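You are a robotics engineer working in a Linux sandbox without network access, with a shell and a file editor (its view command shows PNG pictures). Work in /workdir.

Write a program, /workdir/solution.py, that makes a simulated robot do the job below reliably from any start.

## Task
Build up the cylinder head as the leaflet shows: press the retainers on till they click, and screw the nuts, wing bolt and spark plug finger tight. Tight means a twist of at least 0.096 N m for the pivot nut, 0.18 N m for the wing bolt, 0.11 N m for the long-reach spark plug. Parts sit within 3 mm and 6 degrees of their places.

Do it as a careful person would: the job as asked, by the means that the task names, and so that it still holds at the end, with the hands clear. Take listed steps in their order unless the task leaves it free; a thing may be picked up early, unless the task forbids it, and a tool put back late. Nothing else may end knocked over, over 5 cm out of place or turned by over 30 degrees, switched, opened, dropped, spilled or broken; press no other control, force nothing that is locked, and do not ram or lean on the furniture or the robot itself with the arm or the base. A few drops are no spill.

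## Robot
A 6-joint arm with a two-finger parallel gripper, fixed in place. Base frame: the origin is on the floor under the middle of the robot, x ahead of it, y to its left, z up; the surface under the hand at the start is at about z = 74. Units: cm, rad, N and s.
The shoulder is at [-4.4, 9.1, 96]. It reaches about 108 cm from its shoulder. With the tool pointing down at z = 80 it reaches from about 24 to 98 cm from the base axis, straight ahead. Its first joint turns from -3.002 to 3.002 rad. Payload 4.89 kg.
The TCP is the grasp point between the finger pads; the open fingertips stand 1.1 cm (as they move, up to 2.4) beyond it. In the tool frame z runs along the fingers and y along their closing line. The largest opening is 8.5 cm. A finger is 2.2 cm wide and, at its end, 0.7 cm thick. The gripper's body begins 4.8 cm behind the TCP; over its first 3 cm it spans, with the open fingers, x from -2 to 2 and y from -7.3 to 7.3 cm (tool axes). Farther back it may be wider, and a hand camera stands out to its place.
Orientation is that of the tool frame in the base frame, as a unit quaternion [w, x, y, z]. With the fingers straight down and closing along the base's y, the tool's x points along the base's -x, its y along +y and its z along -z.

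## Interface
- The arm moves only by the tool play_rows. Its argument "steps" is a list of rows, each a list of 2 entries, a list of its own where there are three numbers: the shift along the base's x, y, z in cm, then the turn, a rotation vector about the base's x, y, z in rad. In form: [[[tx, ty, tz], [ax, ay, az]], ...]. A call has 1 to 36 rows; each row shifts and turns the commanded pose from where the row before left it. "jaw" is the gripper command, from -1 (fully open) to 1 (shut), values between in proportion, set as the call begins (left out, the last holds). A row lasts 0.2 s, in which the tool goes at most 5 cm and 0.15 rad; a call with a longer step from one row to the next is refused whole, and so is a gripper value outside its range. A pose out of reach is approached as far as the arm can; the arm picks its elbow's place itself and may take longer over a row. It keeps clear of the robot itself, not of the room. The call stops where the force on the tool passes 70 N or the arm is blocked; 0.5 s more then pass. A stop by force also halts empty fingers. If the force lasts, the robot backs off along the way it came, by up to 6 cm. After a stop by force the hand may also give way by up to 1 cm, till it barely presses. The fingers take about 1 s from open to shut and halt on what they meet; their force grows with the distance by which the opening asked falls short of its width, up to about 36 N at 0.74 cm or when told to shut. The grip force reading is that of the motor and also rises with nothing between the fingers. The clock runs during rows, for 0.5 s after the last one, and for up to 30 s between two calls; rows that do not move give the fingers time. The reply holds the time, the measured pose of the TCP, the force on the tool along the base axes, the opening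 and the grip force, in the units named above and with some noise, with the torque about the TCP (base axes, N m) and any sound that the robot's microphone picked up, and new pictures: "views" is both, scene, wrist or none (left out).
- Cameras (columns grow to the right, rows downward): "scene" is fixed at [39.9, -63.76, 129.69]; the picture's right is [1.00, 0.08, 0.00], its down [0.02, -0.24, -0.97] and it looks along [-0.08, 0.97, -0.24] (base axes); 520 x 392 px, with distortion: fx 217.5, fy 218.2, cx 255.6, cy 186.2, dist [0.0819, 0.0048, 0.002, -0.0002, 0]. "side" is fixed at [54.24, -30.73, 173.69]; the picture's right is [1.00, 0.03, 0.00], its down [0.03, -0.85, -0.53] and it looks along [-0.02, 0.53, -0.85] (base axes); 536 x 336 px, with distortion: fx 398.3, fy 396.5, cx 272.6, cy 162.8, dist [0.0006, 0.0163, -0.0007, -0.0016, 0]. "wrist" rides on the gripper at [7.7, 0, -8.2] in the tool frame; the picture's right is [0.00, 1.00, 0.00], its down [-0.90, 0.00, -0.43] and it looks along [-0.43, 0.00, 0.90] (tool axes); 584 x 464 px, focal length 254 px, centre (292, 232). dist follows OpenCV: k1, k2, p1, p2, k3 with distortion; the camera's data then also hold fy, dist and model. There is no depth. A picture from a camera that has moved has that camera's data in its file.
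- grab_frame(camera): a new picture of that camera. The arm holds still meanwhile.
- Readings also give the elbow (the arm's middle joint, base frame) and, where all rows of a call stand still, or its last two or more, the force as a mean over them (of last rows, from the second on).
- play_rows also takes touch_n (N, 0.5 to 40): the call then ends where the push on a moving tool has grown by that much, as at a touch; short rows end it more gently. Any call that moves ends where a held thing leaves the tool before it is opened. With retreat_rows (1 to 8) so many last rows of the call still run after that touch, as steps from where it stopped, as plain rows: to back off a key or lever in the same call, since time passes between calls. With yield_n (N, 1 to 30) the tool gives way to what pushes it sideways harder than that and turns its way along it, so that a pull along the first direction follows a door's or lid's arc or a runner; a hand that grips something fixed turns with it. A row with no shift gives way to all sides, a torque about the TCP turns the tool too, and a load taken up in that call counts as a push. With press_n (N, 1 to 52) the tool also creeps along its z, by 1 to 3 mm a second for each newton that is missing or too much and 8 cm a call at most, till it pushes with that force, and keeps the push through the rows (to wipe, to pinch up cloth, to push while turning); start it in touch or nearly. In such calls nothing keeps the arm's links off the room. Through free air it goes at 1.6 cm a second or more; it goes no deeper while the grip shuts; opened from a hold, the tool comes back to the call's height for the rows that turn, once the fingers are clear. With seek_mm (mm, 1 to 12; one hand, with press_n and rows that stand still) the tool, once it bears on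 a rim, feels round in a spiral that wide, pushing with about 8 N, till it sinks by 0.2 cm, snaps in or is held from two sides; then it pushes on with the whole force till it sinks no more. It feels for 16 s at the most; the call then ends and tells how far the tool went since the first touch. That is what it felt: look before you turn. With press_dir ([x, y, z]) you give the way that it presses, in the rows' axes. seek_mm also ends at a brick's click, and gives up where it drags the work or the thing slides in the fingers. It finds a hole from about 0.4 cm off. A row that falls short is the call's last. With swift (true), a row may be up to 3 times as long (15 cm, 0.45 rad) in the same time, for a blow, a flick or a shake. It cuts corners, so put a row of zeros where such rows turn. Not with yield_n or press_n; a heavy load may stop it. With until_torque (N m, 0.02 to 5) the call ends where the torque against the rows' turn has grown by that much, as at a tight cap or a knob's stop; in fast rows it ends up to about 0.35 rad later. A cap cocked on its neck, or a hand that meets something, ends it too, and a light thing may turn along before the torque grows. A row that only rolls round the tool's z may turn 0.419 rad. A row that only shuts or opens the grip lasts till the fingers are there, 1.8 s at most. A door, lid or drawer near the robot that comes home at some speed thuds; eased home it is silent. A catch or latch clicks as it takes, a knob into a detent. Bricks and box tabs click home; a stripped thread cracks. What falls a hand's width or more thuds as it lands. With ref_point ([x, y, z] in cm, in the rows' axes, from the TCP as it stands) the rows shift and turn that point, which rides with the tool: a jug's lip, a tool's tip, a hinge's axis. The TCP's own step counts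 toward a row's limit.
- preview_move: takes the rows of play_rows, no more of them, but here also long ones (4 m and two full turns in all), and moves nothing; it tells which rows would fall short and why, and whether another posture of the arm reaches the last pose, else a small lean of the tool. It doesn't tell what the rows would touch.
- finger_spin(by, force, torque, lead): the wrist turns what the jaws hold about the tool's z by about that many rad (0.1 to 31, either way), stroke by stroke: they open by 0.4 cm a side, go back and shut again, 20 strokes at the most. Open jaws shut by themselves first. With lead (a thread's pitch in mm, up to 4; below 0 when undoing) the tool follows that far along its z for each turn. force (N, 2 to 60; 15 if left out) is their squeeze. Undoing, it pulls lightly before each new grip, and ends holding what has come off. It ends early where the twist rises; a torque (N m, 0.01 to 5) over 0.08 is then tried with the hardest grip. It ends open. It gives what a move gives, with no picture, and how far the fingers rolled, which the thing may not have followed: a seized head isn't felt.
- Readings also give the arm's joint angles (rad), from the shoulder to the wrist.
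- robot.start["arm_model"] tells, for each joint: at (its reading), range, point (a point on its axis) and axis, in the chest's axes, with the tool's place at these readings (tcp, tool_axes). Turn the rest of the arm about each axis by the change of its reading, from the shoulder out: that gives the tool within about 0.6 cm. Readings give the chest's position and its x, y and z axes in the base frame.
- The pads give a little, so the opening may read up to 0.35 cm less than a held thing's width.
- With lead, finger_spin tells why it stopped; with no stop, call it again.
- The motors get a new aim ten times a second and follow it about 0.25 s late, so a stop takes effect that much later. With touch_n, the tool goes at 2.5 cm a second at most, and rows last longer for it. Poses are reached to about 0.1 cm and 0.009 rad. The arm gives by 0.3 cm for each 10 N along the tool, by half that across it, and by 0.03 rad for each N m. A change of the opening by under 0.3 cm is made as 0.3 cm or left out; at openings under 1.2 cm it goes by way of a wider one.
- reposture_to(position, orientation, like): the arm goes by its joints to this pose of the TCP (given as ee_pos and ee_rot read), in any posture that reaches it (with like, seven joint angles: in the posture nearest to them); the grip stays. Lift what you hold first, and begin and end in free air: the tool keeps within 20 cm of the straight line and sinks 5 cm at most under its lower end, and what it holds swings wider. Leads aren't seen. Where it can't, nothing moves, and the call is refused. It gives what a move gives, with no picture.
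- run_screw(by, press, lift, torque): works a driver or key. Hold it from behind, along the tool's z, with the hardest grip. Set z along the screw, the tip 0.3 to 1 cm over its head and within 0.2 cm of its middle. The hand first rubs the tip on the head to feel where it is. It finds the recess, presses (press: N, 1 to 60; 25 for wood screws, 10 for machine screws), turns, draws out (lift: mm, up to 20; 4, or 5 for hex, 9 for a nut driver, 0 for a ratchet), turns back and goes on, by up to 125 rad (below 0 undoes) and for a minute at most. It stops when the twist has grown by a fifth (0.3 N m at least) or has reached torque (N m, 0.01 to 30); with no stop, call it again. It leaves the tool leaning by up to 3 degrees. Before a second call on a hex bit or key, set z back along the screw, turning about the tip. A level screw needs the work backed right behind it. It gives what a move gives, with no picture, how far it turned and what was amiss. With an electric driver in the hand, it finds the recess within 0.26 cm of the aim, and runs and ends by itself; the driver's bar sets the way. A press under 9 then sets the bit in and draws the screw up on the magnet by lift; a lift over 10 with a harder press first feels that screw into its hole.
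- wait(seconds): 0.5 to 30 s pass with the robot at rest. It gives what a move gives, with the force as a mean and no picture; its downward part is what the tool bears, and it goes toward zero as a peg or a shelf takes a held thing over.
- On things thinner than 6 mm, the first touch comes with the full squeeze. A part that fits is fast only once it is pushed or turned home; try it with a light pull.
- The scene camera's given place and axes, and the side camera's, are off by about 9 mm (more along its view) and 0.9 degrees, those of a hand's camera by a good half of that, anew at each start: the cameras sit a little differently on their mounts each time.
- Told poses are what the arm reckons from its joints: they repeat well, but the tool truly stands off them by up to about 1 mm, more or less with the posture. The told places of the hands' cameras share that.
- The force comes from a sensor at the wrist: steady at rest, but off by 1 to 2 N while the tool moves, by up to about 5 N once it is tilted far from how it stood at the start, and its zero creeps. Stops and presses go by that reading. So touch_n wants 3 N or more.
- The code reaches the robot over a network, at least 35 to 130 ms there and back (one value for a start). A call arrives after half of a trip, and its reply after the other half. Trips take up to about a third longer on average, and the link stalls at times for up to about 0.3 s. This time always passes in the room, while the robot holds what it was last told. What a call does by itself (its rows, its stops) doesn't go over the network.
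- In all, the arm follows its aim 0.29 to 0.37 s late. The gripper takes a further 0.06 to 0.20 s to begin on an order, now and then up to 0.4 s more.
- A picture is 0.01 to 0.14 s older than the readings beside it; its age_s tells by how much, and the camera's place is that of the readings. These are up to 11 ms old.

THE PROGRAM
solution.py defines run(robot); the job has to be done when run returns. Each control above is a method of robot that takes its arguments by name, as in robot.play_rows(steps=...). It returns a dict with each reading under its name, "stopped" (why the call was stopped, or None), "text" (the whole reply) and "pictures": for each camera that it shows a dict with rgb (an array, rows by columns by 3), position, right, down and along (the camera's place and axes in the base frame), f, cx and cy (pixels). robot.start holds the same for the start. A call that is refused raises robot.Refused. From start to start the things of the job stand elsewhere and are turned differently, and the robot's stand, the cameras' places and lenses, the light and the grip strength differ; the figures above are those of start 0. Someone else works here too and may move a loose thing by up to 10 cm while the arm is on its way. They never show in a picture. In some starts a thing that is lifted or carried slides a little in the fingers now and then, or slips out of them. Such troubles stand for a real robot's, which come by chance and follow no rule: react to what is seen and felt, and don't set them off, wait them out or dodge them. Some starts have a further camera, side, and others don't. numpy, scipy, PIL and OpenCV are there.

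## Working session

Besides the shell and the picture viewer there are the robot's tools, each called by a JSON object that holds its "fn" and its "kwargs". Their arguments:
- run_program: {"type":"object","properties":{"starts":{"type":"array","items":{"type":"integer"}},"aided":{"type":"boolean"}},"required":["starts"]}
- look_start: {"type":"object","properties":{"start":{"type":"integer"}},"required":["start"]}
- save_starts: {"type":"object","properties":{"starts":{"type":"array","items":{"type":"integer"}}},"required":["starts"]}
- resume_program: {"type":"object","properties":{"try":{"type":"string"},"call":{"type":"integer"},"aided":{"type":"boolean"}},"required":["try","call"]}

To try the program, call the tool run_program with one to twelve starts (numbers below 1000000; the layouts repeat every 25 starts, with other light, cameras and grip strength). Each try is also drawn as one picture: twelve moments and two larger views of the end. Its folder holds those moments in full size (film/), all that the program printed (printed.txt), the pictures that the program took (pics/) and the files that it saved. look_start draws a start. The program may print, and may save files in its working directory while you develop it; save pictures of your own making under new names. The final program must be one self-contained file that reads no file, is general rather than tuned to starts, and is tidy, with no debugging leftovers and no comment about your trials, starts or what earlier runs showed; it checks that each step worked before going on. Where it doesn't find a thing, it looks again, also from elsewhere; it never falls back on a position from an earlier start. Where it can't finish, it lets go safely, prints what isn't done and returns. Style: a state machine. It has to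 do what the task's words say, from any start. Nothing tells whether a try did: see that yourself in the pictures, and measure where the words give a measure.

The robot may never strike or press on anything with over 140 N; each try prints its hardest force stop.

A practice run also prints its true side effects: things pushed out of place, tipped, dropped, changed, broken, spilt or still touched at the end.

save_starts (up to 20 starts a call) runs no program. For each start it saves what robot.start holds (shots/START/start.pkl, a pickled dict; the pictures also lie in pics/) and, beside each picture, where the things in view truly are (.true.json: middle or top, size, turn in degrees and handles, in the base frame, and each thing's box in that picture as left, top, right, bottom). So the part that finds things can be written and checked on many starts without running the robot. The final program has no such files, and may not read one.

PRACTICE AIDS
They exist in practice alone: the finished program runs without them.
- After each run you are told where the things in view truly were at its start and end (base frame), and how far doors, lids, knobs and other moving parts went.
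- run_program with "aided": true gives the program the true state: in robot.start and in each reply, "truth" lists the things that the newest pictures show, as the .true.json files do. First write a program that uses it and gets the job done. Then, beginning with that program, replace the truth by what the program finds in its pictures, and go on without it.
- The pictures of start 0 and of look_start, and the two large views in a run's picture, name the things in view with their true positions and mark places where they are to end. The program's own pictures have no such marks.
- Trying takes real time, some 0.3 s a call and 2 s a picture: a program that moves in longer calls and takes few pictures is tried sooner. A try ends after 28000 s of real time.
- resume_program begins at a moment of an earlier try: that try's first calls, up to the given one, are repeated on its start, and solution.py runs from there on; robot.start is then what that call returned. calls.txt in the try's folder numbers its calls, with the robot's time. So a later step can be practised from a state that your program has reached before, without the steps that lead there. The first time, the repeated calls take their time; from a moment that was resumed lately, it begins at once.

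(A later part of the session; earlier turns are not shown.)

```bash
cd /workdir; wc -l src/*; cat src/10_geometry.py src/20_arm.py src/30_bench.py
```

```text
  115 src/10_geometry.py
  183 src/20_arm.py
  273 src/30_bench.py
  278 src/40_planner.py
  260 src/50_vision.py
  108 src/55_search.py
  141 src/58_eyes.py
  476 src/60_job.py
 1834 total
"""Builds up a cylinder head as its leaflet shows, guided by the wrist camera and by touch.

Lengths are in cm and angles in rad. A pose is a 4 x 4 matrix in the robot's base frame.
"""
import collections
import enum
import itertools

import cv2
import numpy as np
from scipy import fft
from scipy.optimize import least_squares
from scipy.spatial.transform import Rotation

# ---------------------------------------------------------------------------------------------
# Poses
# ---------------------------------------------------------------------------------------------

DEG = np.pi / 180
UP = np.array([0.0, 0.0, 1.0])


def frame(rotation=None, origin=(0, 0, 0)):
    pose = np.eye(4)
    if rotation is not None:
        pose[:3, :3] = rotation
    pose[:3, 3] = origin
    return pose


def rot(vector):
    return cv2.Rodrigues(np.asarray(vector, float))[0]


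def rotvec(rotation):
    return Rotation.from_matrix(rotation).as_rotvec()


def level(x, y, z, yaw=0.0):
    """An upright pose."""
    return frame(rot(yaw * UP), (x, y, z))


def shifted(pose, shift):
    return frame(pose[:3, :3], pose[:3, 3] + shift)


def turned(pose, vector, pivot):
    """The pose turned by a rotation vector about a point."""
    rotation = rot(vector)
    return frame(rotation @ pose[:3, :3], pivot + rotation @ (pose[:3, 3] - pivot))


def inverse(pose):
    return frame(pose[:3, :3].T, -pose[:3, :3].T @ pose[:3, 3])


def apply(pose, points):
    return np.asarray(points, float) @ pose[:3, :3].T + pose[:3, 3]


def unit(vectors):
    return vectors / np.maximum(np.linalg.norm(vectors, axis=-1, keepdims=True), 1e-9)


def wrap(angle):
    return (angle + np.pi) % (2 * np.pi) - np.pi


def azimuth(vector):
    return np.arctan2(vector[1], vector[0])


def heading(angle):
    return np.array([np.cos(angle), np.sin(angle), 0.0])


def swing(source, target):
    """The smallest rotation vector that takes one unit vector to another."""
    axis = np.cross(source, target)
    return unit(axis) * np.arctan2(np.linalg.norm(axis), np.dot(source, target))


def gap(a, b):
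    """The level distance between two poses."""
    return np.hypot(*(a[:2, 3] - b[:2, 3]))


def hand(yaw, lean=0.0, roll=0.0):
    """A tool orientation: fingers down and closing along y, then leant about the closing line
    (camera upward if positive), rolled across it and turned about the vertical."""
    return rot(yaw * UP) @ rot([roll, 0, 0]) @ rot([0, lean, 0]) @ np.diag([-1.0, 1.0, -1.0])


def tilt_and_yaw(pose):
    tilt = swing(-UP, pose[:3, 2])
    return tilt, azimuth(-(rot(-tilt) @ pose[:3, 0]))


def line(a, b, step):
    """Poses from a (left out) to b along a straight line, for small changes of orientation."""
    shift, turn = b[:3, 3] - a[:3, 3], rotvec(b[:3, :3] @ a[:3, :3].T)
    count = int(max(1, np.ceil(np.linalg.norm(shift) / step), np.ceil(np.linalg.norm(turn) / 0.1)))
    return [frame(rot(turn * s) @ a[:3, :3], a[:3, 3] + shift * s)
            for s in np.arange(1, count + 1) / count]


class Setback(Exception):
    """A step did not go as planned; the job tries again from a safe state."""


class Slip(Setback):
    """The held part left the fingers."""


# ---------------------------------------------------------------------------------------------
# The arm
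# ---------------------------------------------------------------------------------------------

MAX_OPENING = 8.5
PAD_HALF_WIDTH = 1.1
PAD_THICKNESS = 0.7
ROLL_LIMIT = 2.88
TOUCH = 4.0
CAMERA_PLACE = np.array([7.7, 0.0, -8.2])
STILL = [[0.0, 0.0, 0.0], [0.0, 0.0, 0.0]]


def fingertip(opening):
    """How far the fingertips stand beyond the TCP."""
    return np.interp(opening, [0, 1, 2, 3, 4, 5, 7, 8.5],
                     [2.41, 2.45, 2.44, 2.36, 2.25, 2.10, 1.63, 1.10])


def finger_balls(opening):
    """Balls (x, y, z, radius) in the tool frame that cover the fingers and their links."""
    tip, half = fingertip(opening), opening / 2
    balls = []
    for back, thickness in ((0, 0.7), (0.7, 1.1), (1.5, 1.1), (2.3, 1.2), (3.1, 1.3), (3.9, 1.7)):
        balls += [(x, half + y, tip - back, 0.0)
                  for x in np.linspace(-PAD_HALF_WIDTH, PAD_HALF_WIDTH, 5) for y in (0, thickness)]
    share = opening / MAX_OPENING
    outer = np.linspace((half + 2.5, tip - 5.1), (5.5 + 0.9 * share, -6.8 - 1.5 * share), 6)
    inner = np.linspace((0.9, half + 0.9, tip - 4.6), (1.35, 1.3, -8.2), 5)
    balls += [(x, y, z, 0.85) for y, z in outer for x in (-0.7, 0.7)]
    balls += [(side * x, y, z, 0.8) for x, y, z in inner for side in (-1, 1)]
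    balls = np.array(balls)
    return np.vstack([balls, balls * [1, -1, 1, 1]])


BODY_BALLS = np.array(
    [(0, y, -7.0, 2.3) for y in (-3.6, -1.8, 0, 1.8, 3.6)]
    + [(0, 0, z, 4.4) for z in np.arange(-9.5, -20, -2.0)]
    + [(0, 0, z, 5.2) for z in (-21, -24, -27)]
    + [(8.5, 0, -9.7, 3.2), (5.5, 0, -11, 2.4)])


class Kinematics:
    """Closed-form joint angles of the arm in the posture that it starts in."""

    def __init__(self, start):
        model = start["arm_model"]
        origin, axes = np.array(start["chest position"]), np.array(start["chest axes"])
        points = origin + np.array(model["point"]) @ axes
        joint_axes = np.array(model["axis"]) @ axes
        side = joint_axes[1]

        def span(a, b):
            return np.linalg.norm(np.cross(points[a] - points[b], side))

        self.base = points[0]
        self.upper, self.fore = span(3, 1), span(4, 3)
        self.fore_offset = (points[4] - points[0]) @ side
        self.offset = (points[6] - points[0]) @ side
        self.wrist = (points[5] - points[6]) @ joint_axes[5]
        self.tool = (origin + np.array(model["tcp"]) @ axes - points[5]) @ joint_axes[6]

    def solve(self, poses):
        """For each pose: is it well within reach, the first and last joint, and balls on the arm."""
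        poses = np.asarray(poses).reshape(-1, 4, 4)
        across, along = poses[:, :3, 0], poses[:, :3, 2]
        centre = poses[:, :3, 3] - self.tool * along - self.base
        radius = np.maximum(np.hypot(centre[:, 0], centre[:, 1]), self.offset)
        first = np.arctan2(centre[:, 1], centre[:, 0]) - np.arcsin(self.offset / radius)
        out = np.stack([np.cos(first), np.sin(first), 0 * first], 1)
        side = np.cross(UP, out)
        link = unit(np.cross(side, along))
        wrist = centre + self.wrist * link
        forward, height = (wrist * out).sum(1), wrist[:, 2]
        reach = np.hypot(forward, height)
        last = np.arctan2((np.cross(link, across) * along).sum(1), (link * across).sum(1))
        fine = ((reach < self.upper + self.fore - 0.6) & (reach > 19) & (forward > 10)
                & (abs(last) < ROLL_LIMIT) & (abs((side * along).sum(1)) < 0.9))
        cosine = (self.upper ** 2 + reach ** 2 - self.fore ** 2) / (2 * self.upper * reach)
        lift = (np.arctan2(forward, height) - np.arccos(np.clip(cosine, -1, 1)))[:, None]
        elbow = self.upper * (np.sin(lift) * out + np.cos(lift) * UP) + self.fore_offset * side
        fore_end = wrist + (self.fore_offset - self.offset) * side
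        centres = [wrist, wrist + 2.5 * link, (wrist + centre) / 2, centre - 2.5 * link,
                   (wrist + fore_end) / 2, fore_end - 2 * side]
        centres += [fore_end + share * (elbow - fore_end) for share in (0, 0.15, 0.3, 0.5)]
        return fine, first, last, np.stack(centres, 1) + self.base


class Arm:
    """Plays poses as rows and keeps the newest readings."""

    def __init__(self, robot):
        self.robot = robot
        self.kinematics = Kinematics(robot.start)
        self.sounds = []
        self.read(robot.start)
        self.opening = self.width

    def read(self, reply):
        w, x, y, z = reply["ee_rot"]
        self.reply = reply
        self.pose = frame(Rotation.from_quat([x, y, z, w]).as_matrix(), reply["ee_pos"])
        self.width, self.roll = reply["width"], reply["joint angles"][-1]
        self.force = np.array(reply.get("mean force", reply["wrist_force"]))
        self.sounds += [text for text in reply.get("text", "").splitlines() if text.startswith("heard")]

    def heard(self, sound):
        return any(sound in text for text in self.sounds)

    def call(self, rows, **options):
        """One call of play_rows. Tells whether it stopped early."""
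        try:
            self.read(self.robot.play_rows(steps=rows, **options))
        except self.robot.Refused as refusal:
            raise Setback(f"a move was refused: {refusal}") from refusal
        stopped = self.reply["stopped"] or ""
        if "left the tool" in stopped:
            raise Slip("the part slipped out of the fingers")
        if "out of reach" in self.reply["text"]:
            raise Setback("a pose was out of reach")
        return bool(stopped)

    def play(self, poses, rest=0, **options):
        """Goes through the poses, one to a row. Tells whether a touch or a twist ended the move."""
        rows, aim = [], self.pose
        for pose in poses:
            shift = np.round(pose[:3, 3] - aim[:3, 3], 2)
            turn = np.round(rotvec(pose[:3, :3] @ aim[:3, :3].T), 4)
            aim = frame(rot(turn) @ aim[:3, :3], aim[:3, 3] + shift)
            rows.append([shift.tolist(), turn.tolist()])
        rows += [STILL] * rest
        for first in range(0, len(rows), 36):
            if self.call(rows[first:first + 36], **options):
                if "touch_n" not in options and "until_torque" not in options:
                    raise Setback("the arm was stopped on its way")
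                return True
        return False

    def go(self, pose, step=1.0, **options):
        return self.play(line(self.pose, pose, step), **options)

    def slide(self, shift, step=1.0, **options):
        return self.go(shifted(self.pose, shift), step, **options)

    def feel(self, pose, step=0.12):
        """Creeps toward a pose. Tells whether it touched something on the way."""
        return self.go(pose, step, touch_n=TOUCH)

    def turn(self, angle, pivot, step, **options):
        """Turns the tool clockwise about a vertical axis."""
        angles = np.linspace(0, angle, int(abs(angle) / step) + 2)[1:]
        return self.play([turned(self.pose, -part * UP, pivot) for part in angles], **options)

    def rest(self, rows=3, **options):
        self.call([STILL] * rows, **options)

    def jaw(self, opening):
        """The gripper command for an opening."""
        self.opening = float(np.clip(opening, 0, MAX_OPENING))
        return 1 - 2 * self.opening / MAX_OPENING

    def set_jaws(self, opening):
        """Opens or shuts the fingers and waits till they stand still."""
        self.rest(1, jaw=self.jaw(opening))
        for _ in range(4):
            before = self.width
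            if abs(before - self.opening) < 0.12:
                return
            self.rest(1)
            if abs(self.width - before) < 0.06:
                return

    def twist(self, readings=1):
        """The torque about the vertical, at rest."""
        values = []
        for _ in range(readings):
            self.rest(1)
            values.append(self.reply["torque"][2])
        return np.mean(values)

    def picture(self):
        self.rest(1, views="wrist")
        return self.reply["pictures"]["wrist"]
# ---------------------------------------------------------------------------------------------
# Shapes
# ---------------------------------------------------------------------------------------------


class Solid:
    """A convex body between two level outlines. The camera looks for its edges unless it is
    'plain'; a 'mark' is only a line on another body."""

    def __init__(self, bottom, top, z0, z1, role="body"):
        self.low = np.c_[bottom, np.full(len(bottom), z0)]
        self.high = np.c_[top, np.full(len(top), z1)]
        self.role = role
        self.round = False

    def moved(self, pose):
        self.low, self.high = apply(pose, self.low), apply(pose, self.high)
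        return self

    def faces(self):
        """The normals of the sides, the bottom and the top, and a point on each."""
        sides = unit(np.cross(np.roll(self.low, -1, 0) - self.low, self.high - self.low))
        up = unit(np.cross(self.low, np.roll(self.low, -1, 0)).sum(0))
        return np.vstack([sides, -up, up]), np.vstack([self.low, self.low[0], self.high[0]])

    def edges(self, spacing):
        """Rows of a point on an edge, the edge's direction and the normals of its two faces."""
        *sides, down, up = self.faces()[0]
        lines = []
        for k, side in enumerate(sides):
            following = (k + 1) % len(sides)
            lines.append((self.high[k], self.high[following], side, up))
            if self.role == "body":
                lines.append((self.low[k], self.low[following], side, down))
                lines.append((self.low[k], self.high[k], sides[k - 1], side))
        rows = []
        for a, b, first, second in lines:
            count = int(np.linalg.norm(b - a) / spacing + 0.7)
            rows += [(a + (b - a) * (k + 0.5) / count, unit(b - a), first, second) for k in range(count)]
        return rows


def polygon(width, sides):
    """The outline of a regular polygon, by its width across the flats."""
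    angles = (np.arange(sides) + 0.5) * 2 * np.pi / sides
    return width / 2 / np.cos(np.pi / sides) * np.c_[np.cos(angles), np.sin(angles)]


def oblong(half_x, half_y, corner=0.0):
    """The outline of a rectangle with rounded corners."""
    steps = np.linspace(0, np.pi / 2, 4) if corner else [0.0]
    return np.array([np.array([sx * (half_x - corner), sy * (half_y - corner)])
                     + corner * heading(k * np.pi / 2 + step)[:2]
                     for k, (sx, sy) in enumerate([(1, 1), (-1, 1), (-1, -1), (1, -1)]) for step in steps])


def prism(outline, z0, z1, at=(0, 0), role="body"):
    outline = np.add(outline, at)
    return Solid(outline, outline, z0, z1, role)


def drum(width, z0, z1, at=(0, 0), top=None, role="body"):
    sides = 20 if width > 1 else 16
    solid = Solid(polygon(width, sides) + at, polygon(top or width, sides) + at, z0, z1, role)
    solid.round = True
    return solid


def mark(outline, z, at=(0, 0)):
    return prism(outline, z - 0.01, z, at, "mark")


def hole(width, z, at=(0, 0)):
    return mark(polygon(width, 12 if width > 0.7 else 8), z, at)


class Shape:
    """Solids joined to one thing, with points along the edges that a camera can see of it."""

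    def __init__(self, solids, spacing=0.25, margin=0.0):
        self.margin = margin
        self.bodies = [solid for solid in solids if solid.role != "mark"]
        faces = [solid.faces() for solid in self.bodies]
        self.normals = np.vstack([normals for normals, _ in faces])
        self.offsets = np.concatenate([(normals * points).sum(1) for normals, points in faces])
        self.firsts = np.cumsum([0] + [len(normals) for normals, _ in faces[:-1]])
        self.corners = [np.vstack([solid.low, solid.high]) for solid in self.bodies]
        low = np.array([corners.min(0) for corners in self.corners])
        high = np.array([corners.max(0) for corners in self.corners])
        self.centres, self.halves = (low + high) / 2, (high - low) / 2
        self.round = np.array([solid.round for solid in self.bodies])
        self.middle = (low.min(0) + high.max(0)) / 2
        self.radius = np.linalg.norm(np.vstack(self.corners) - self.middle, axis=1).max()
        edges, marks = [np.array([row for solid in solids if solid.role == role
                                  for row in solid.edges(spacing)]).reshape(-1, 4, 3)
                        for role in ("body", "mark")]
        point, _, first, second = edges.transpose(1, 0, 2)
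        buried = sum(self.contains(point + 0.02 * way) for way in (first + second, first - second, second - first))
        self.edges = np.vstack([edges[buried % 2 == 0], marks])
        self.on_body = np.arange(len(self.edges)) < len(self.edges) - len(marks)

    def contains(self, points):
        heights = points @ self.normals.T - self.offsets
        return (np.maximum.reduceat(heights, self.firsts, 1) < 0).any(1)

    def hides(self, points, eye):
        """Whether the shape stands between each point and the eye."""
        near = points @ self.normals.T - self.offsets + 0.02
        far = eye @ self.normals.T - self.offsets + 0.02
        share = near / np.where(near == far, 1e-9, near - far)
        enter = np.where(near > 0, np.where(far > 0, 2, share), 0)
        leave = np.where(far > 0, share, 1)
        return (np.maximum.reduceat(enter, self.firsts, 1) < np.minimum.reduceat(leave, self.firsts, 1)).any(1)

    def outline(self, eye):
        """Which edge points show from the eye: creases, and the contours of round faces."""
        point, _, first, second = self.edges.transpose(1, 0, 2)
        a, b = ((eye - point) * first).sum(1) > 0, ((eye - point) * second).sum(1) > 0
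        shown = np.flatnonzero(np.where((first * second).sum(1) > 0.8, a != b, a | b))
        return shown[~self.hides(point[shown], eye)]

    def distance(self, points):
        """How far each point is from the boxes and drums round the bodies; negative inside."""
        offset = np.abs(points[..., None, :] - self.centres)
        excess = offset - self.halves
        radial = np.hypot(offset[..., 0], offset[..., 1]) - self.halves[:, 0]
        excess[..., 0] = np.where(self.round, radial, excess[..., 0])
        excess[..., 1] = np.where(self.round, -99, excess[..., 1])
        each = np.linalg.norm(np.maximum(excess, 0), axis=-1) + np.minimum(excess.max(-1), 0)
        return each.min(-1) - self.margin


# ---------------------------------------------------------------------------------------------
# What stands on the bench
# ---------------------------------------------------------------------------------------------

# The head's frame has its origin on the table under the centre post, x toward the valves and the
# plug hole toward -y. A part's frame has its origin at the end that goes on first and its z upward
# when fitted; a rocker's x points to its tapered end.
SIDES = (-2.6, 2.6)
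VALVE_X, SOCKET_X = 2.6, -2.4
PLUG_HOLE = (0.0, -9.0)
STUD_TOP = 16.0
RACK_HOLES = {"rod": [(0, 7.45), (0, 2.95)], "bolt": [(0, -2.03)], "plug": [(0, -7.32)]}
STAND_HEIGHT = 1.4
LEAFLET_SLOPE = 54 * DEG
WING = np.array([(0.3, 8.2), (1.1, 8.2), (1.75, 8.95), (1.73, 9.72), (1.0, 9.76), (0.3, 9.05)])
ON_EDGE = frame(rot([np.pi / 2, 0, 0]))

SHAPES = {
    "spring": Shape([drum(2.25, 0, 2.4), hole(1.68, 2.4)]),
    "retainer": Shape([drum(1.7, 0, 0.3, role="plain"), drum(2.38, 0.3, 1.07), hole(0.7, 1.07)]),
    "nut": Shape([prism(polygon(1.66, 6), 0.03, 1.14), hole(0.95, 1.2), hole(1.6, 1.2)]),
    "rod": Shape([drum(0.58, 0, 10.45)], 0.32),
    "rocker": Shape([drum(1.87, 0, 1.33), drum(1.5, 0, 1.33, (-2.42, 0)), hole(0.97, 1.33),
                     prism([(-2.42, -0.74), (0, -0.74), (0, 0.74), (-2.42, 0.74)], 0, 1.33),
                     prism([(0, -0.85), (3.13, -0.41), (3.13, 0.41), (0, 0.85)], 0, 1.33)]),
    "gasket": Shape([prism(oblong(0.35, 5.3), 0, 0.27, (x, 0), "plain") for x in (-5.03, 5.03)]
                    + [prism(oblong(4.9, 0.35), 0, 0.27, (0, y), "plain") for y in (-5.45, 5.45)]
                    + [mark(oblong(5.39, 5.8, 0.8), 0.28), mark(oblong(4.68, 5.09, 0.55), 0.28)], 0.45),
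    "cover": Shape([Solid(oblong(5.36, 5.76, 0.7), oblong(4.74, 5.14, 0.7), 0, 6.5),
                    prism(oblong(1.68, 2.3, 0.6), 6.5, 8.07), hole(0.7, 8.07)], 0.35),
    "bolt": Shape([drum(0.58, 0, 7.75), drum(1.62, 7.75, 7.95), drum(1.06, 7.95, 9.0)]
                  + [prism(WING, -0.2, 0.2).moved(level(0, 0, 0, yaw) @ ON_EDGE) for yaw in (0, np.pi)]),
    "plug": Shape([drum(1.35, 0, 1.87), drum(1.92, 1.87, 2.95), prism(polygon(2.1, 6), 2.95, 4.02),
                   drum(1.3, 4.02, 7.2, top=1.02), drum(0.45, 7.2, 8.1)]),
    "head": Shape([prism(oblong(7, 10), 0, 0.65, (0, -2.2)),
                   prism(oblong(5.1, 5.5, 1), 0.65, 9.4, role="plain"),
                   prism(oblong(5.38, 5.78), 9.4, 10.03), drum(1.78, 10.03, 12.03), hole(1.3, 12.03),
                   mark(oblong(4.62, 5.02, 0.5), 10.7), mark(oblong(4.42, 4.82, 0.3), 10.7),
                   prism(oblong(3.2, 3.2), 0.65, 6, (0, -8.2), "plain"),
                   prism(oblong(1.9, 2.9), 6, 8.47, (0, -7.9), "plain"), hole(1.5, 8.47, PLUG_HOLE),
                   prism(oblong(3, 1.5), 2.5, 8.5, (0, 6.5), "plain")]
                  + [drum(1.1, 0.65, 1.2, (x, y), role="plain") for x in (-6.1, 6.1) for y in (-11.15, 6.8)]
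                  + [solid for y in SIDES for solid in (
                      drum(1.3, 10, 10.55, (SOCKET_X, y), role="plain"), hole(1.0, 10.6, (SOCKET_X, y)),
                      drum(1.4, 10, 13.6, (0, y), role="plain"), drum(0.78, 13.6, STUD_TOP, (0, y)),
                      drum(0.6, 10, 13.5, (VALVE_X, y), role="plain"))], 0.3),
    "rack": Shape([prism(oblong(1.67, 9.46), 0, 3), hole(0.72, 3, *RACK_HOLES["bolt"]),
                   hole(1.5, 3, *RACK_HOLES["plug"])], 0.3),
    "stand": Shape([prism(oblong(6, 4.3), 0, STAND_HEIGHT, role="plain")]),
    "leaflet": Shape([prism(oblong(16.4, 21), -25, 0, (16.4, 0), "plain"),
                      mark(oblong(16.4, 21), 0.01, (16.4, 0))], 1.0, margin=0.5),
}
SHAFTS = ("rod", "bolt", "plug")


def lying(kind, roll=0.0, lift=0.0):
    """A part's pose on its side, with its top end toward +x. The bolt rests on its collar."""
    pitch = 4.8 * DEG if kind == "bolt" else 0.0
    pose = frame(rot([0, np.pi / 2 - pitch, 0]) @ rot(roll * UP))
    return shifted(pose, (lift - apply(pose, np.vstack(SHAPES[kind].corners))[:, 2].min()) * UP)


class Thing:
    def __init__(self, kind, pose, shape=None):
        self.kind, self.pose = kind, pose
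        self.shape = shape or SHAPES[kind]
        self.fitted = False
        self.failed_grasps = []

    @property
    def middle(self):
        return apply(self.pose, self.shape.middle)

    @property
    def upright(self):
        return self.pose[2, 2] > 0.95

    @property
    def on_its_side(self):
        return abs(self.pose[2, 2]) < 0.7

    @property
    def roll(self):
        """How a thing on its side is turned about its own axis."""
        return azimuth(self.pose[2, :2] * (-1, 1))

    @property
    def bottom(self):
        return apply(self.pose, np.vstack(self.shape.corners))[:, 2].min()

    @property
    def top(self):
        return apply(self.pose, np.vstack(self.shape.corners))[:, 2].max()

    def points(self):
        """Points all over the thing's bodies, in its own frame."""
        return np.vstack([np.linspace(solid.low, solid.high, int(np.ptp(corners[:, 2]) / 1.5) + 2)
                          [:, ::4 if solid.round else 1].reshape(-1, 3)
                          for solid, corners in zip(self.shape.bodies, self.shape.corners)])

    def distance(self, points):
        return self.shape.distance(apply(inverse(self.pose), points))

    def hides(self, points, eye):
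        back = inverse(self.pose)
        return self.shape.hides(apply(back, points), apply(back, eye))


class Bench:
    """The table's height, the things found on it and the outline of the area that they cover."""

    def __init__(self, table):
        self.table = table
        self.things = []
        self.area = None

    def all(self, kind):
        return [thing for thing in self.things if thing.kind == kind]

    def loose(self, kind):
        return [thing for thing in self.all(kind) if not thing.fitted]

    @property
    def head(self):
        return self.all("head")[0]

    def outline_area(self):
        """Notes the area among the things, which is sure to be on the table."""
        spots = [thing.pose[:2, 3] for thing in self.things]
        self.area = cv2.convexHull(np.array(spots, np.float32))

    def distance(self, points, skip=(), limit=9.0):
        """How far each point is from the nearest thing, up to a limit."""
        nearest = np.full(np.shape(points)[:-1], limit)
        for thing in self.things:
            if thing not in skip:
                close = np.linalg.norm(points - thing.middle, axis=-1) < thing.shape.radius + limit
                nearest[close] = np.minimum(nearest[close], thing.distance(points[close]))
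        return nearest
```

```bash
cd /workdir; cat src/40_planner.py
```

```text
# ---------------------------------------------------------------------------------------------
# Planning: clearance, routes, grasps and places
# ---------------------------------------------------------------------------------------------

ARM_RADIUS = 5.5
TRAVEL_MARGINS = (1.8, 1.0)
LEAST_ROOM = 0.2
APPROACH = 5.0
HOVER = 1.6
RETREAT = 3.5
LET_GO = 0.4
EASY = 2.5


class Hold:
    """A way to take a part: a point between the pads and the closing line (None: any across its
    axis), both in the part's frame, the width there, how far the fingertips go past the point,
    their least height over the part's underside, and the posture from which it is fitted so."""

    def __init__(self, point, closing, width, depth=1.2, floor=0.15, fits=None):
        self.point, self.closing = np.array(point, float), closing
        self.width, self.depth, self.floor, self.fits = width, depth, floor, fits


HOLDS = {
    "spring": [Hold((0, 0, 1.8), None, 2.3, 0.75, fits="upright"), Hold((0, 0, 1.2), None, 2.3)],
    "retainer": [Hold((0, 0, 0.7), None, 2.35, 0.45, fits="upright"), Hold((0, 0, 0.6), None, 2.35)],
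    "nut": [Hold((0, 0, 0.7), heading(turn * DEG), 1.7, 0.5, fits="upright") for turn in (30, 90, 150)]
           + [Hold((0, 0, 0.6), None, 1.96)],
    "rod": [Hold((0, 0, 9.7), None, 0.6, 1.0, fits="upright"),
            Hold((0, 0, 8.8), None, 0.6, floor=0.05, fits="lying"), Hold((0, 0, 5.25), None, 0.6, floor=0.05)],
    "rocker": [Hold((0, 0, 0.8), (0, 1, 0), 1.9, 0.55, fits="upright"),
               Hold((0, 0, 0.7), (0, 1, 0), 1.9), Hold((0, 0, 0.7), (0, 0, 1), 1.35),
               Hold((0.05, 0, 0.7), (1, 0, 0), 6.35)],
    "gasket": [Hold((x, 0, 0.15), (1, 0, 0), 0.7, 0.25, -0.1, "upright") for x in (-5.03, 5.03)],
    "cover": [Hold((0, 0, 7.5), (1, 0, 0), 3.35, 0.65, fits="upright"),
              Hold((0, 0, 7.5), (0, 1, 0), 4.6, 0.65, fits="upright")],
    "bolt": [Hold((0, 0, 8.7), (0, 1, 0), 1.06, 0.55, fits="upright"),
             Hold((0, 0, 9.15), (1, 0, 0), 3.6, floor=0.1, fits="lying"),
             Hold((0, 0, 5.7), None, 0.6, floor=0.1, fits="lying"),
             Hold((0, 0, 6.4), None, 0.6, floor=0.1), Hold((0, 0, 4.0), None, 0.6, floor=0.1)],
    "plug": [Hold((0, 0, 6.6), None, 1.15, 1.0, fits="upright"), Hold((0, 0, 6.0), None, 1.2, fits="lying"),
             Hold((0, 0, 5.5), None, 1.2), Hold((0, 0, 3.4), None, 2.4), Hold((0, 0, 0.7), None, 1.4),
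             Hold((0, 0, 4.05), (0, 0, 1), 8.1)],
}


class Grasp:
    def __init__(self, pose, hold, opening, cost):
        self.pose, self.hold, self.opening, self.cost = pose, hold, opening, cost

    @property
    def release(self):
        """The opening that lets go of the part."""
        return min(self.hold.width + 0.7, MAX_OPENING)

    def centred(self, held):
        """The part's pose in the tool frame once the pads have closed on it."""
        if self.hold.closing is None:
            turn = swing(held[:3, 2], unit(held[:3, 2] * [1, 0, 1]))
        else:
            closing = held[:3, :3] @ self.hold.closing
            turn = swing(closing, np.sign(closing * [0, 1, 0]))
        point = apply(held, self.hold.point)
        return shifted(turned(held, turn, point), point * [0, -1, 0])


class Place:
    """Where a part is put: its pose at rest, the turn about the vertical after which it fits as
    well, and how far above the pose it clears everything, has to find its way in, and may stop."""

    def __init__(self, name, pose, period, clear, entry, slack):
        self.name, self.pose = name, pose
        self.clear, self.entry, self.slack = clear, entry, slack
        self.poses = [turned(pose, yaw * UP, pose[:3, 3]) for yaw in np.arange(0, 2 * np.pi - 0.01, period)]


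class Planner:
    def __init__(self, arm, bench):
        self.arm, self.bench = arm, bench
        self.kinematics = arm.kinematics

    def clearance(self, poses, opening, skip=(), load=None):
        """For each tool pose the room round the robot and the points it carries (tool frame);
        far below zero if the arm does not reach it."""
        poses = np.asarray(poses).reshape(-1, 4, 4)
        balls = [finger_balls(opening), BODY_BALLS]
        if load is not None:
            balls.append(np.c_[load, np.zeros(len(load))])
        balls = np.vstack(balls)
        fine, _, _, links = self.kinematics.solve(poses)
        room = np.full(len(poses), -99.0)
        if fine.any():
            points = balls[:, :3] @ poses[fine, :3, :3].transpose(0, 2, 1) + poses[fine, None, :3, 3]
            points = np.concatenate([points, links[fine]], 1)
            radii = np.r_[balls[:, 3], np.full(links.shape[1], ARM_RADIUS)]
            over_table = points[..., 2] - self.bench.table + np.where(radii == 0, 0.6, 0)
            room[fine] = (np.minimum(self.bench.distance(points, skip), over_table) - radii).min(1)
        return room

    def room(self, poses, opening, skip, offsets):
        """For each tool pose the least room on the way to it, given as (rise, retreat) offsets."""
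        room = np.full(len(poses), 99.0)
        for rise, retreat in offsets:
            alive = np.flatnonzero(room > LEAST_ROOM)
            if not len(alive):
                break
            way = [shifted(poses[k], rise * UP - retreat * poses[k][:3, 2]) for k in alive]
            room[alive] = np.minimum(room[alive], self.clearance(way, opening, skip))
        return room

    def sweep(self, a, b, step):
        """Poses on the straight line from a to b, with the wrist rolling the way that it can."""
        _, first, last, _ = self.kinematics.solve([a, b])
        (tilt_a, yaw_a), (tilt_b, yaw_b) = tilt_and_yaw(a), tilt_and_yaw(b)
        natural = (first[1] - first[0]) - (last[1] - last[0])
        turn = natural + wrap(yaw_b - yaw_a - natural)
        shift, tilt = b[:3, 3] - a[:3, 3], tilt_b - tilt_a
        count = int(np.ceil(max(1, np.linalg.norm(shift) / step, (abs(turn) + np.linalg.norm(tilt)) / 0.14)))
        return [frame(rot(tilt_a + share * tilt) @ hand(yaw_a + share * turn), a[:3, 3] + share * shift)
                for share in np.arange(1, count + 1) / count]

    def route(self, goal, opening, skip=(), load=None):
        """Rows' poses from where the arm is to the goal: up, across and down."""
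        start = self.arm.pose
        step = 4.0 if load is None else 2.5
        tight = np.minimum(LEAST_ROOM, self.clearance([start, goal], opening, skip, load) - 0.1).clip(-1)

        def free(end, corner, least):
            leg = line(end, corner, 1.5)
            wanted = np.minimum(1.0, least + [0.1 * np.linalg.norm(pose[:3, 3] - end[:3, 3]) for pose in leg])
            return (self.clearance(leg, opening, skip, load) >= wanted).all()

        def via(end, height, pull, away):
            origin = end[:3, 3]
            shift = max(0, self.bench.table + height - origin[2]) * UP - pull * heading(azimuth(origin))
            if away:
                shift += away * heading(azimuth(origin - self.bench.head.pose[:3, 3]))
            return shifted(end, shift)

        ways = sorted(itertools.product((0, 9, 13, 17, 21, 25, 29, 34, 40), (0, 8, 18),
                                        (0, 5, 12) if self.bench.all("head") else (0,)),
                      key=lambda way: way[0] + 1.5 * way[1] + 2 * way[2])
        for margin, way in itertools.product(TRAVEL_MARGINS, ways):
            a, b = via(start, *way), via(goal, *way)
            across = self.sweep(a, b, step)
            if (self.clearance(across, opening, skip, load).min() >= margin
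                    and free(start, a, tight[0]) and free(goal, b, tight[1])):
                up = line(start, a, step) + [a] if not np.allclose(start, a) else []
                down = [b] + line(b, goal, step) if not np.allclose(goal, b) else []
                return up + across + down
        raise Setback("there is no free way for the arm")

    def viewpoint(self, point, yaw, opening):
        """A tool pose with the camera at the point, or as near to that as there is room."""
        changes = itertools.product(range(0, 40, 3), (0, 3, 7, 12), (0, 30, -30, 70, -70))
        for pull, rise, turn in sorted(changes, key=lambda k: k[0] + k[1] + abs(k[2]) / 6):
            rotation = hand(yaw + turn * DEG)
            origin = point - rotation @ CAMERA_PLACE
            pose = frame(rotation, origin + rise * UP - pull * heading(azimuth(origin)))
            if self.clearance([pose], opening)[0] > 2.5:
                return pose
        raise Setback("there is no room to look from")

    def grasp_pose(self, part, hold, rotation, opening):
        """The tool pose that has the hold's point between the pads, as deep as is allowed."""
        point = apply(part.pose, hold.point)
        across, closing, along = rotation.T
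        sideways = -0.6 * np.clip(across[2] / 0.7, -1, 1) if part.kind in SHAFTS else 0.0
        overhang = (PAD_HALF_WIDTH * abs(across[2]) + sideways * across[2]
                    + (opening / 2 + PAD_THICKNESS) * abs(closing[2]))
        floor = max(part.bottom + hold.floor, self.bench.table + 0.05)
        depth = min(hold.depth, (point[2] - floor - overhang) / -along[2])
        if depth < 0.08:
            return None
        return frame(rotation, point - sideways * across - (fingertip(hold.width) - depth) * along)

    def grasp_options(self, part, direct):
        """All grasps that suit the part's shape, whatever stands round it."""
        lies = part.on_its_side
        posture = "lying" if lies else "upright" if part.upright else "upset"
        for rank, hold in enumerate(HOLDS[part.kind]):
            if hold.fits != posture and (direct or hold.fits is not None):
                continue
            if hold.closing is not None:
                closing = part.pose[:3, :3] @ hold.closing
                yaws = azimuth(closing) + np.array([-90, 90]) * DEG
                if abs(closing[2]) > 0.35:
                    continue
            elif lies:
                yaws = azimuth(part.pose[:3, 2]) + np.array([0, np.pi])
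            else:
                yaws = np.arange(24) * 15 * DEG
            if direct and lies:
                yaws, tilts = [azimuth(part.pose[:3, 2])], [(45, 0), (38, 0), (52, 0)]
            elif direct:
                tilts = [(0, 0)]
            else:
                rolls = (0, 12, -12, 22, -22, 32, -32) if lies and hold.closing is None else (0,)
                tilts = itertools.product((0, 12, -12, 24, -24, 36, -36), rolls)
            for (lean, roll), yaw, spare in itertools.product(tilts, yaws, (1.6, 0.8)):
                opening = min(hold.width + spare, MAX_OPENING)
                pose = self.grasp_pose(part, hold, hand(yaw, lean * DEG, roll * DEG), opening)
                if pose is not None:
                    awkward = (abs(lean - 45 * (direct and lies)) + 2 * abs(roll)) / 15
                    awkward += 3 * sum(len(line(pose, failed, 0.5)) < 3 for failed in part.failed_grasps)
                    yield Grasp(pose, hold, opening, awkward + 0.2 * rank * (not direct) + (spare < 1))

    def grasps(self, part, direct):
        """The grasps that have room, best first. A direct one lets the part be fitted from it."""
        options = list(self.grasp_options(part, direct))
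        skip = [part] + (self.bench.all("stand") if part.kind == "gasket" else [])
        found = []
        for opening in {grasp.opening for grasp in options}:
            group = [grasp for grasp in options if grasp.opening == opening]
            poses = [grasp.pose for grasp in group]
            room = self.room(poses, opening, skip, [(0, 0), (1.5, 0), (3, 0), (APPROACH, 0)])
            for grasp, spare, roll in zip(group, room, self.kinematics.solve(poses)[2]):
                if spare > LEAST_ROOM:
                    grasp.cost += 4 * max(0, 0.7 - spare)
                    found.append((grasp.cost + 0.15 * abs(roll - self.arm.roll), grasp))
        return [grasp for _, grasp in sorted(found, key=lambda entry: entry[0])]

    def easy_grasps(self, part):
        return [grasp for grasp in self.grasps(part, True)[:12] if grasp.cost < EASY]

    def placements(self, part, grasp, held, place):
        """The poses of the part in the place that leave the hand room, the best first."""
        tools = [pose @ inverse(held) for pose in place.poses]
        way = [(0, 0), (0, RETREAT / 2), (0, RETREAT), (place.clear / 2, 0), (place.clear + HOVER, 0)]
        room = self.room(tools, grasp.release, [part], way)
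        cost = 4 * np.maximum(0, 0.8 - room) + 0.3 * abs(self.kinematics.solve(tools)[2])
        return [place.poses[k] for k in np.argsort(cost) if room[k] > LEAST_ROOM]

    def choose(self, part, grasps, places):
        """The first of the places that one of the grasps can bring the part to, and that grasp."""
        for place in places:
            for grasp in grasps:
                if self.placements(part, grasp, inverse(grasp.pose) @ part.pose, place):
                    return grasp, place
        return None

    def free_spots(self, radius, near):
        """Points on the table, in easy reach and among the things on it, with room round them."""
        grid = apply(self.bench.head.pose, [(x, y, 0) for x in range(-30, 16, 3) for y in range(-45, 24, 3)])
        grid = grid[[cv2.pointPolygonTest(self.bench.area, tuple(point[:2]), True) > 1 for point in grid]]
        room = self.bench.distance(grid + 0.5 * UP, limit=radius + 8) - radius
        cost = np.linalg.norm(grid - near, axis=1) - 4 * room + 2 * abs(np.hypot(*grid.T[:2]) - 62).clip(12)
        spots = []
        for point in grid[np.argsort(cost)][room[np.argsort(cost)] > 2]:
            if all(np.linalg.norm(point - spot) > 6 for spot in spots):
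                spots.append(point)
        return spots[:5]

    def rests(self, part):
        """Places on the table where the part can be put down the right way up."""
        rests = [level(0, 0, 0)]
        if part.kind in SHAFTS:
            rolls = [np.sign(part.roll) * 90 * DEG] * (part.kind == "bolt") + [part.roll]
            rests = [lying(part.kind, roll) for roll in rolls]
        spots = self.free_spots(part.shape.radius, part.middle)
        for rest, spot, turn in itertools.product(rests, spots, range(0, 360, 30)):
            centred = shifted(rest, -apply(rest, part.shape.middle) * [1, 1, 0])
            yaw = azimuth(self.bench.head.pose[:3, 0]) + turn * DEG
            yield Place("table", level(*(spot + LET_GO * UP), yaw) @ centred, 2 * np.pi, 2.0, 0.6, 1.0)

    def choose_rest(self, part, grasps, goals):
        """A grasp and a place on the table from where the part can be brought to one of the goals."""
        former = part.pose
        for place in self.rests(part):
            found = self.choose(part, grasps, [place])
            if found:
                part.pose = shifted(place.pose, -LET_GO * UP)
                handy = self.choose(part, self.easy_grasps(part), goals)
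                part.pose = former
                if handy:
                    return found
        return None
```

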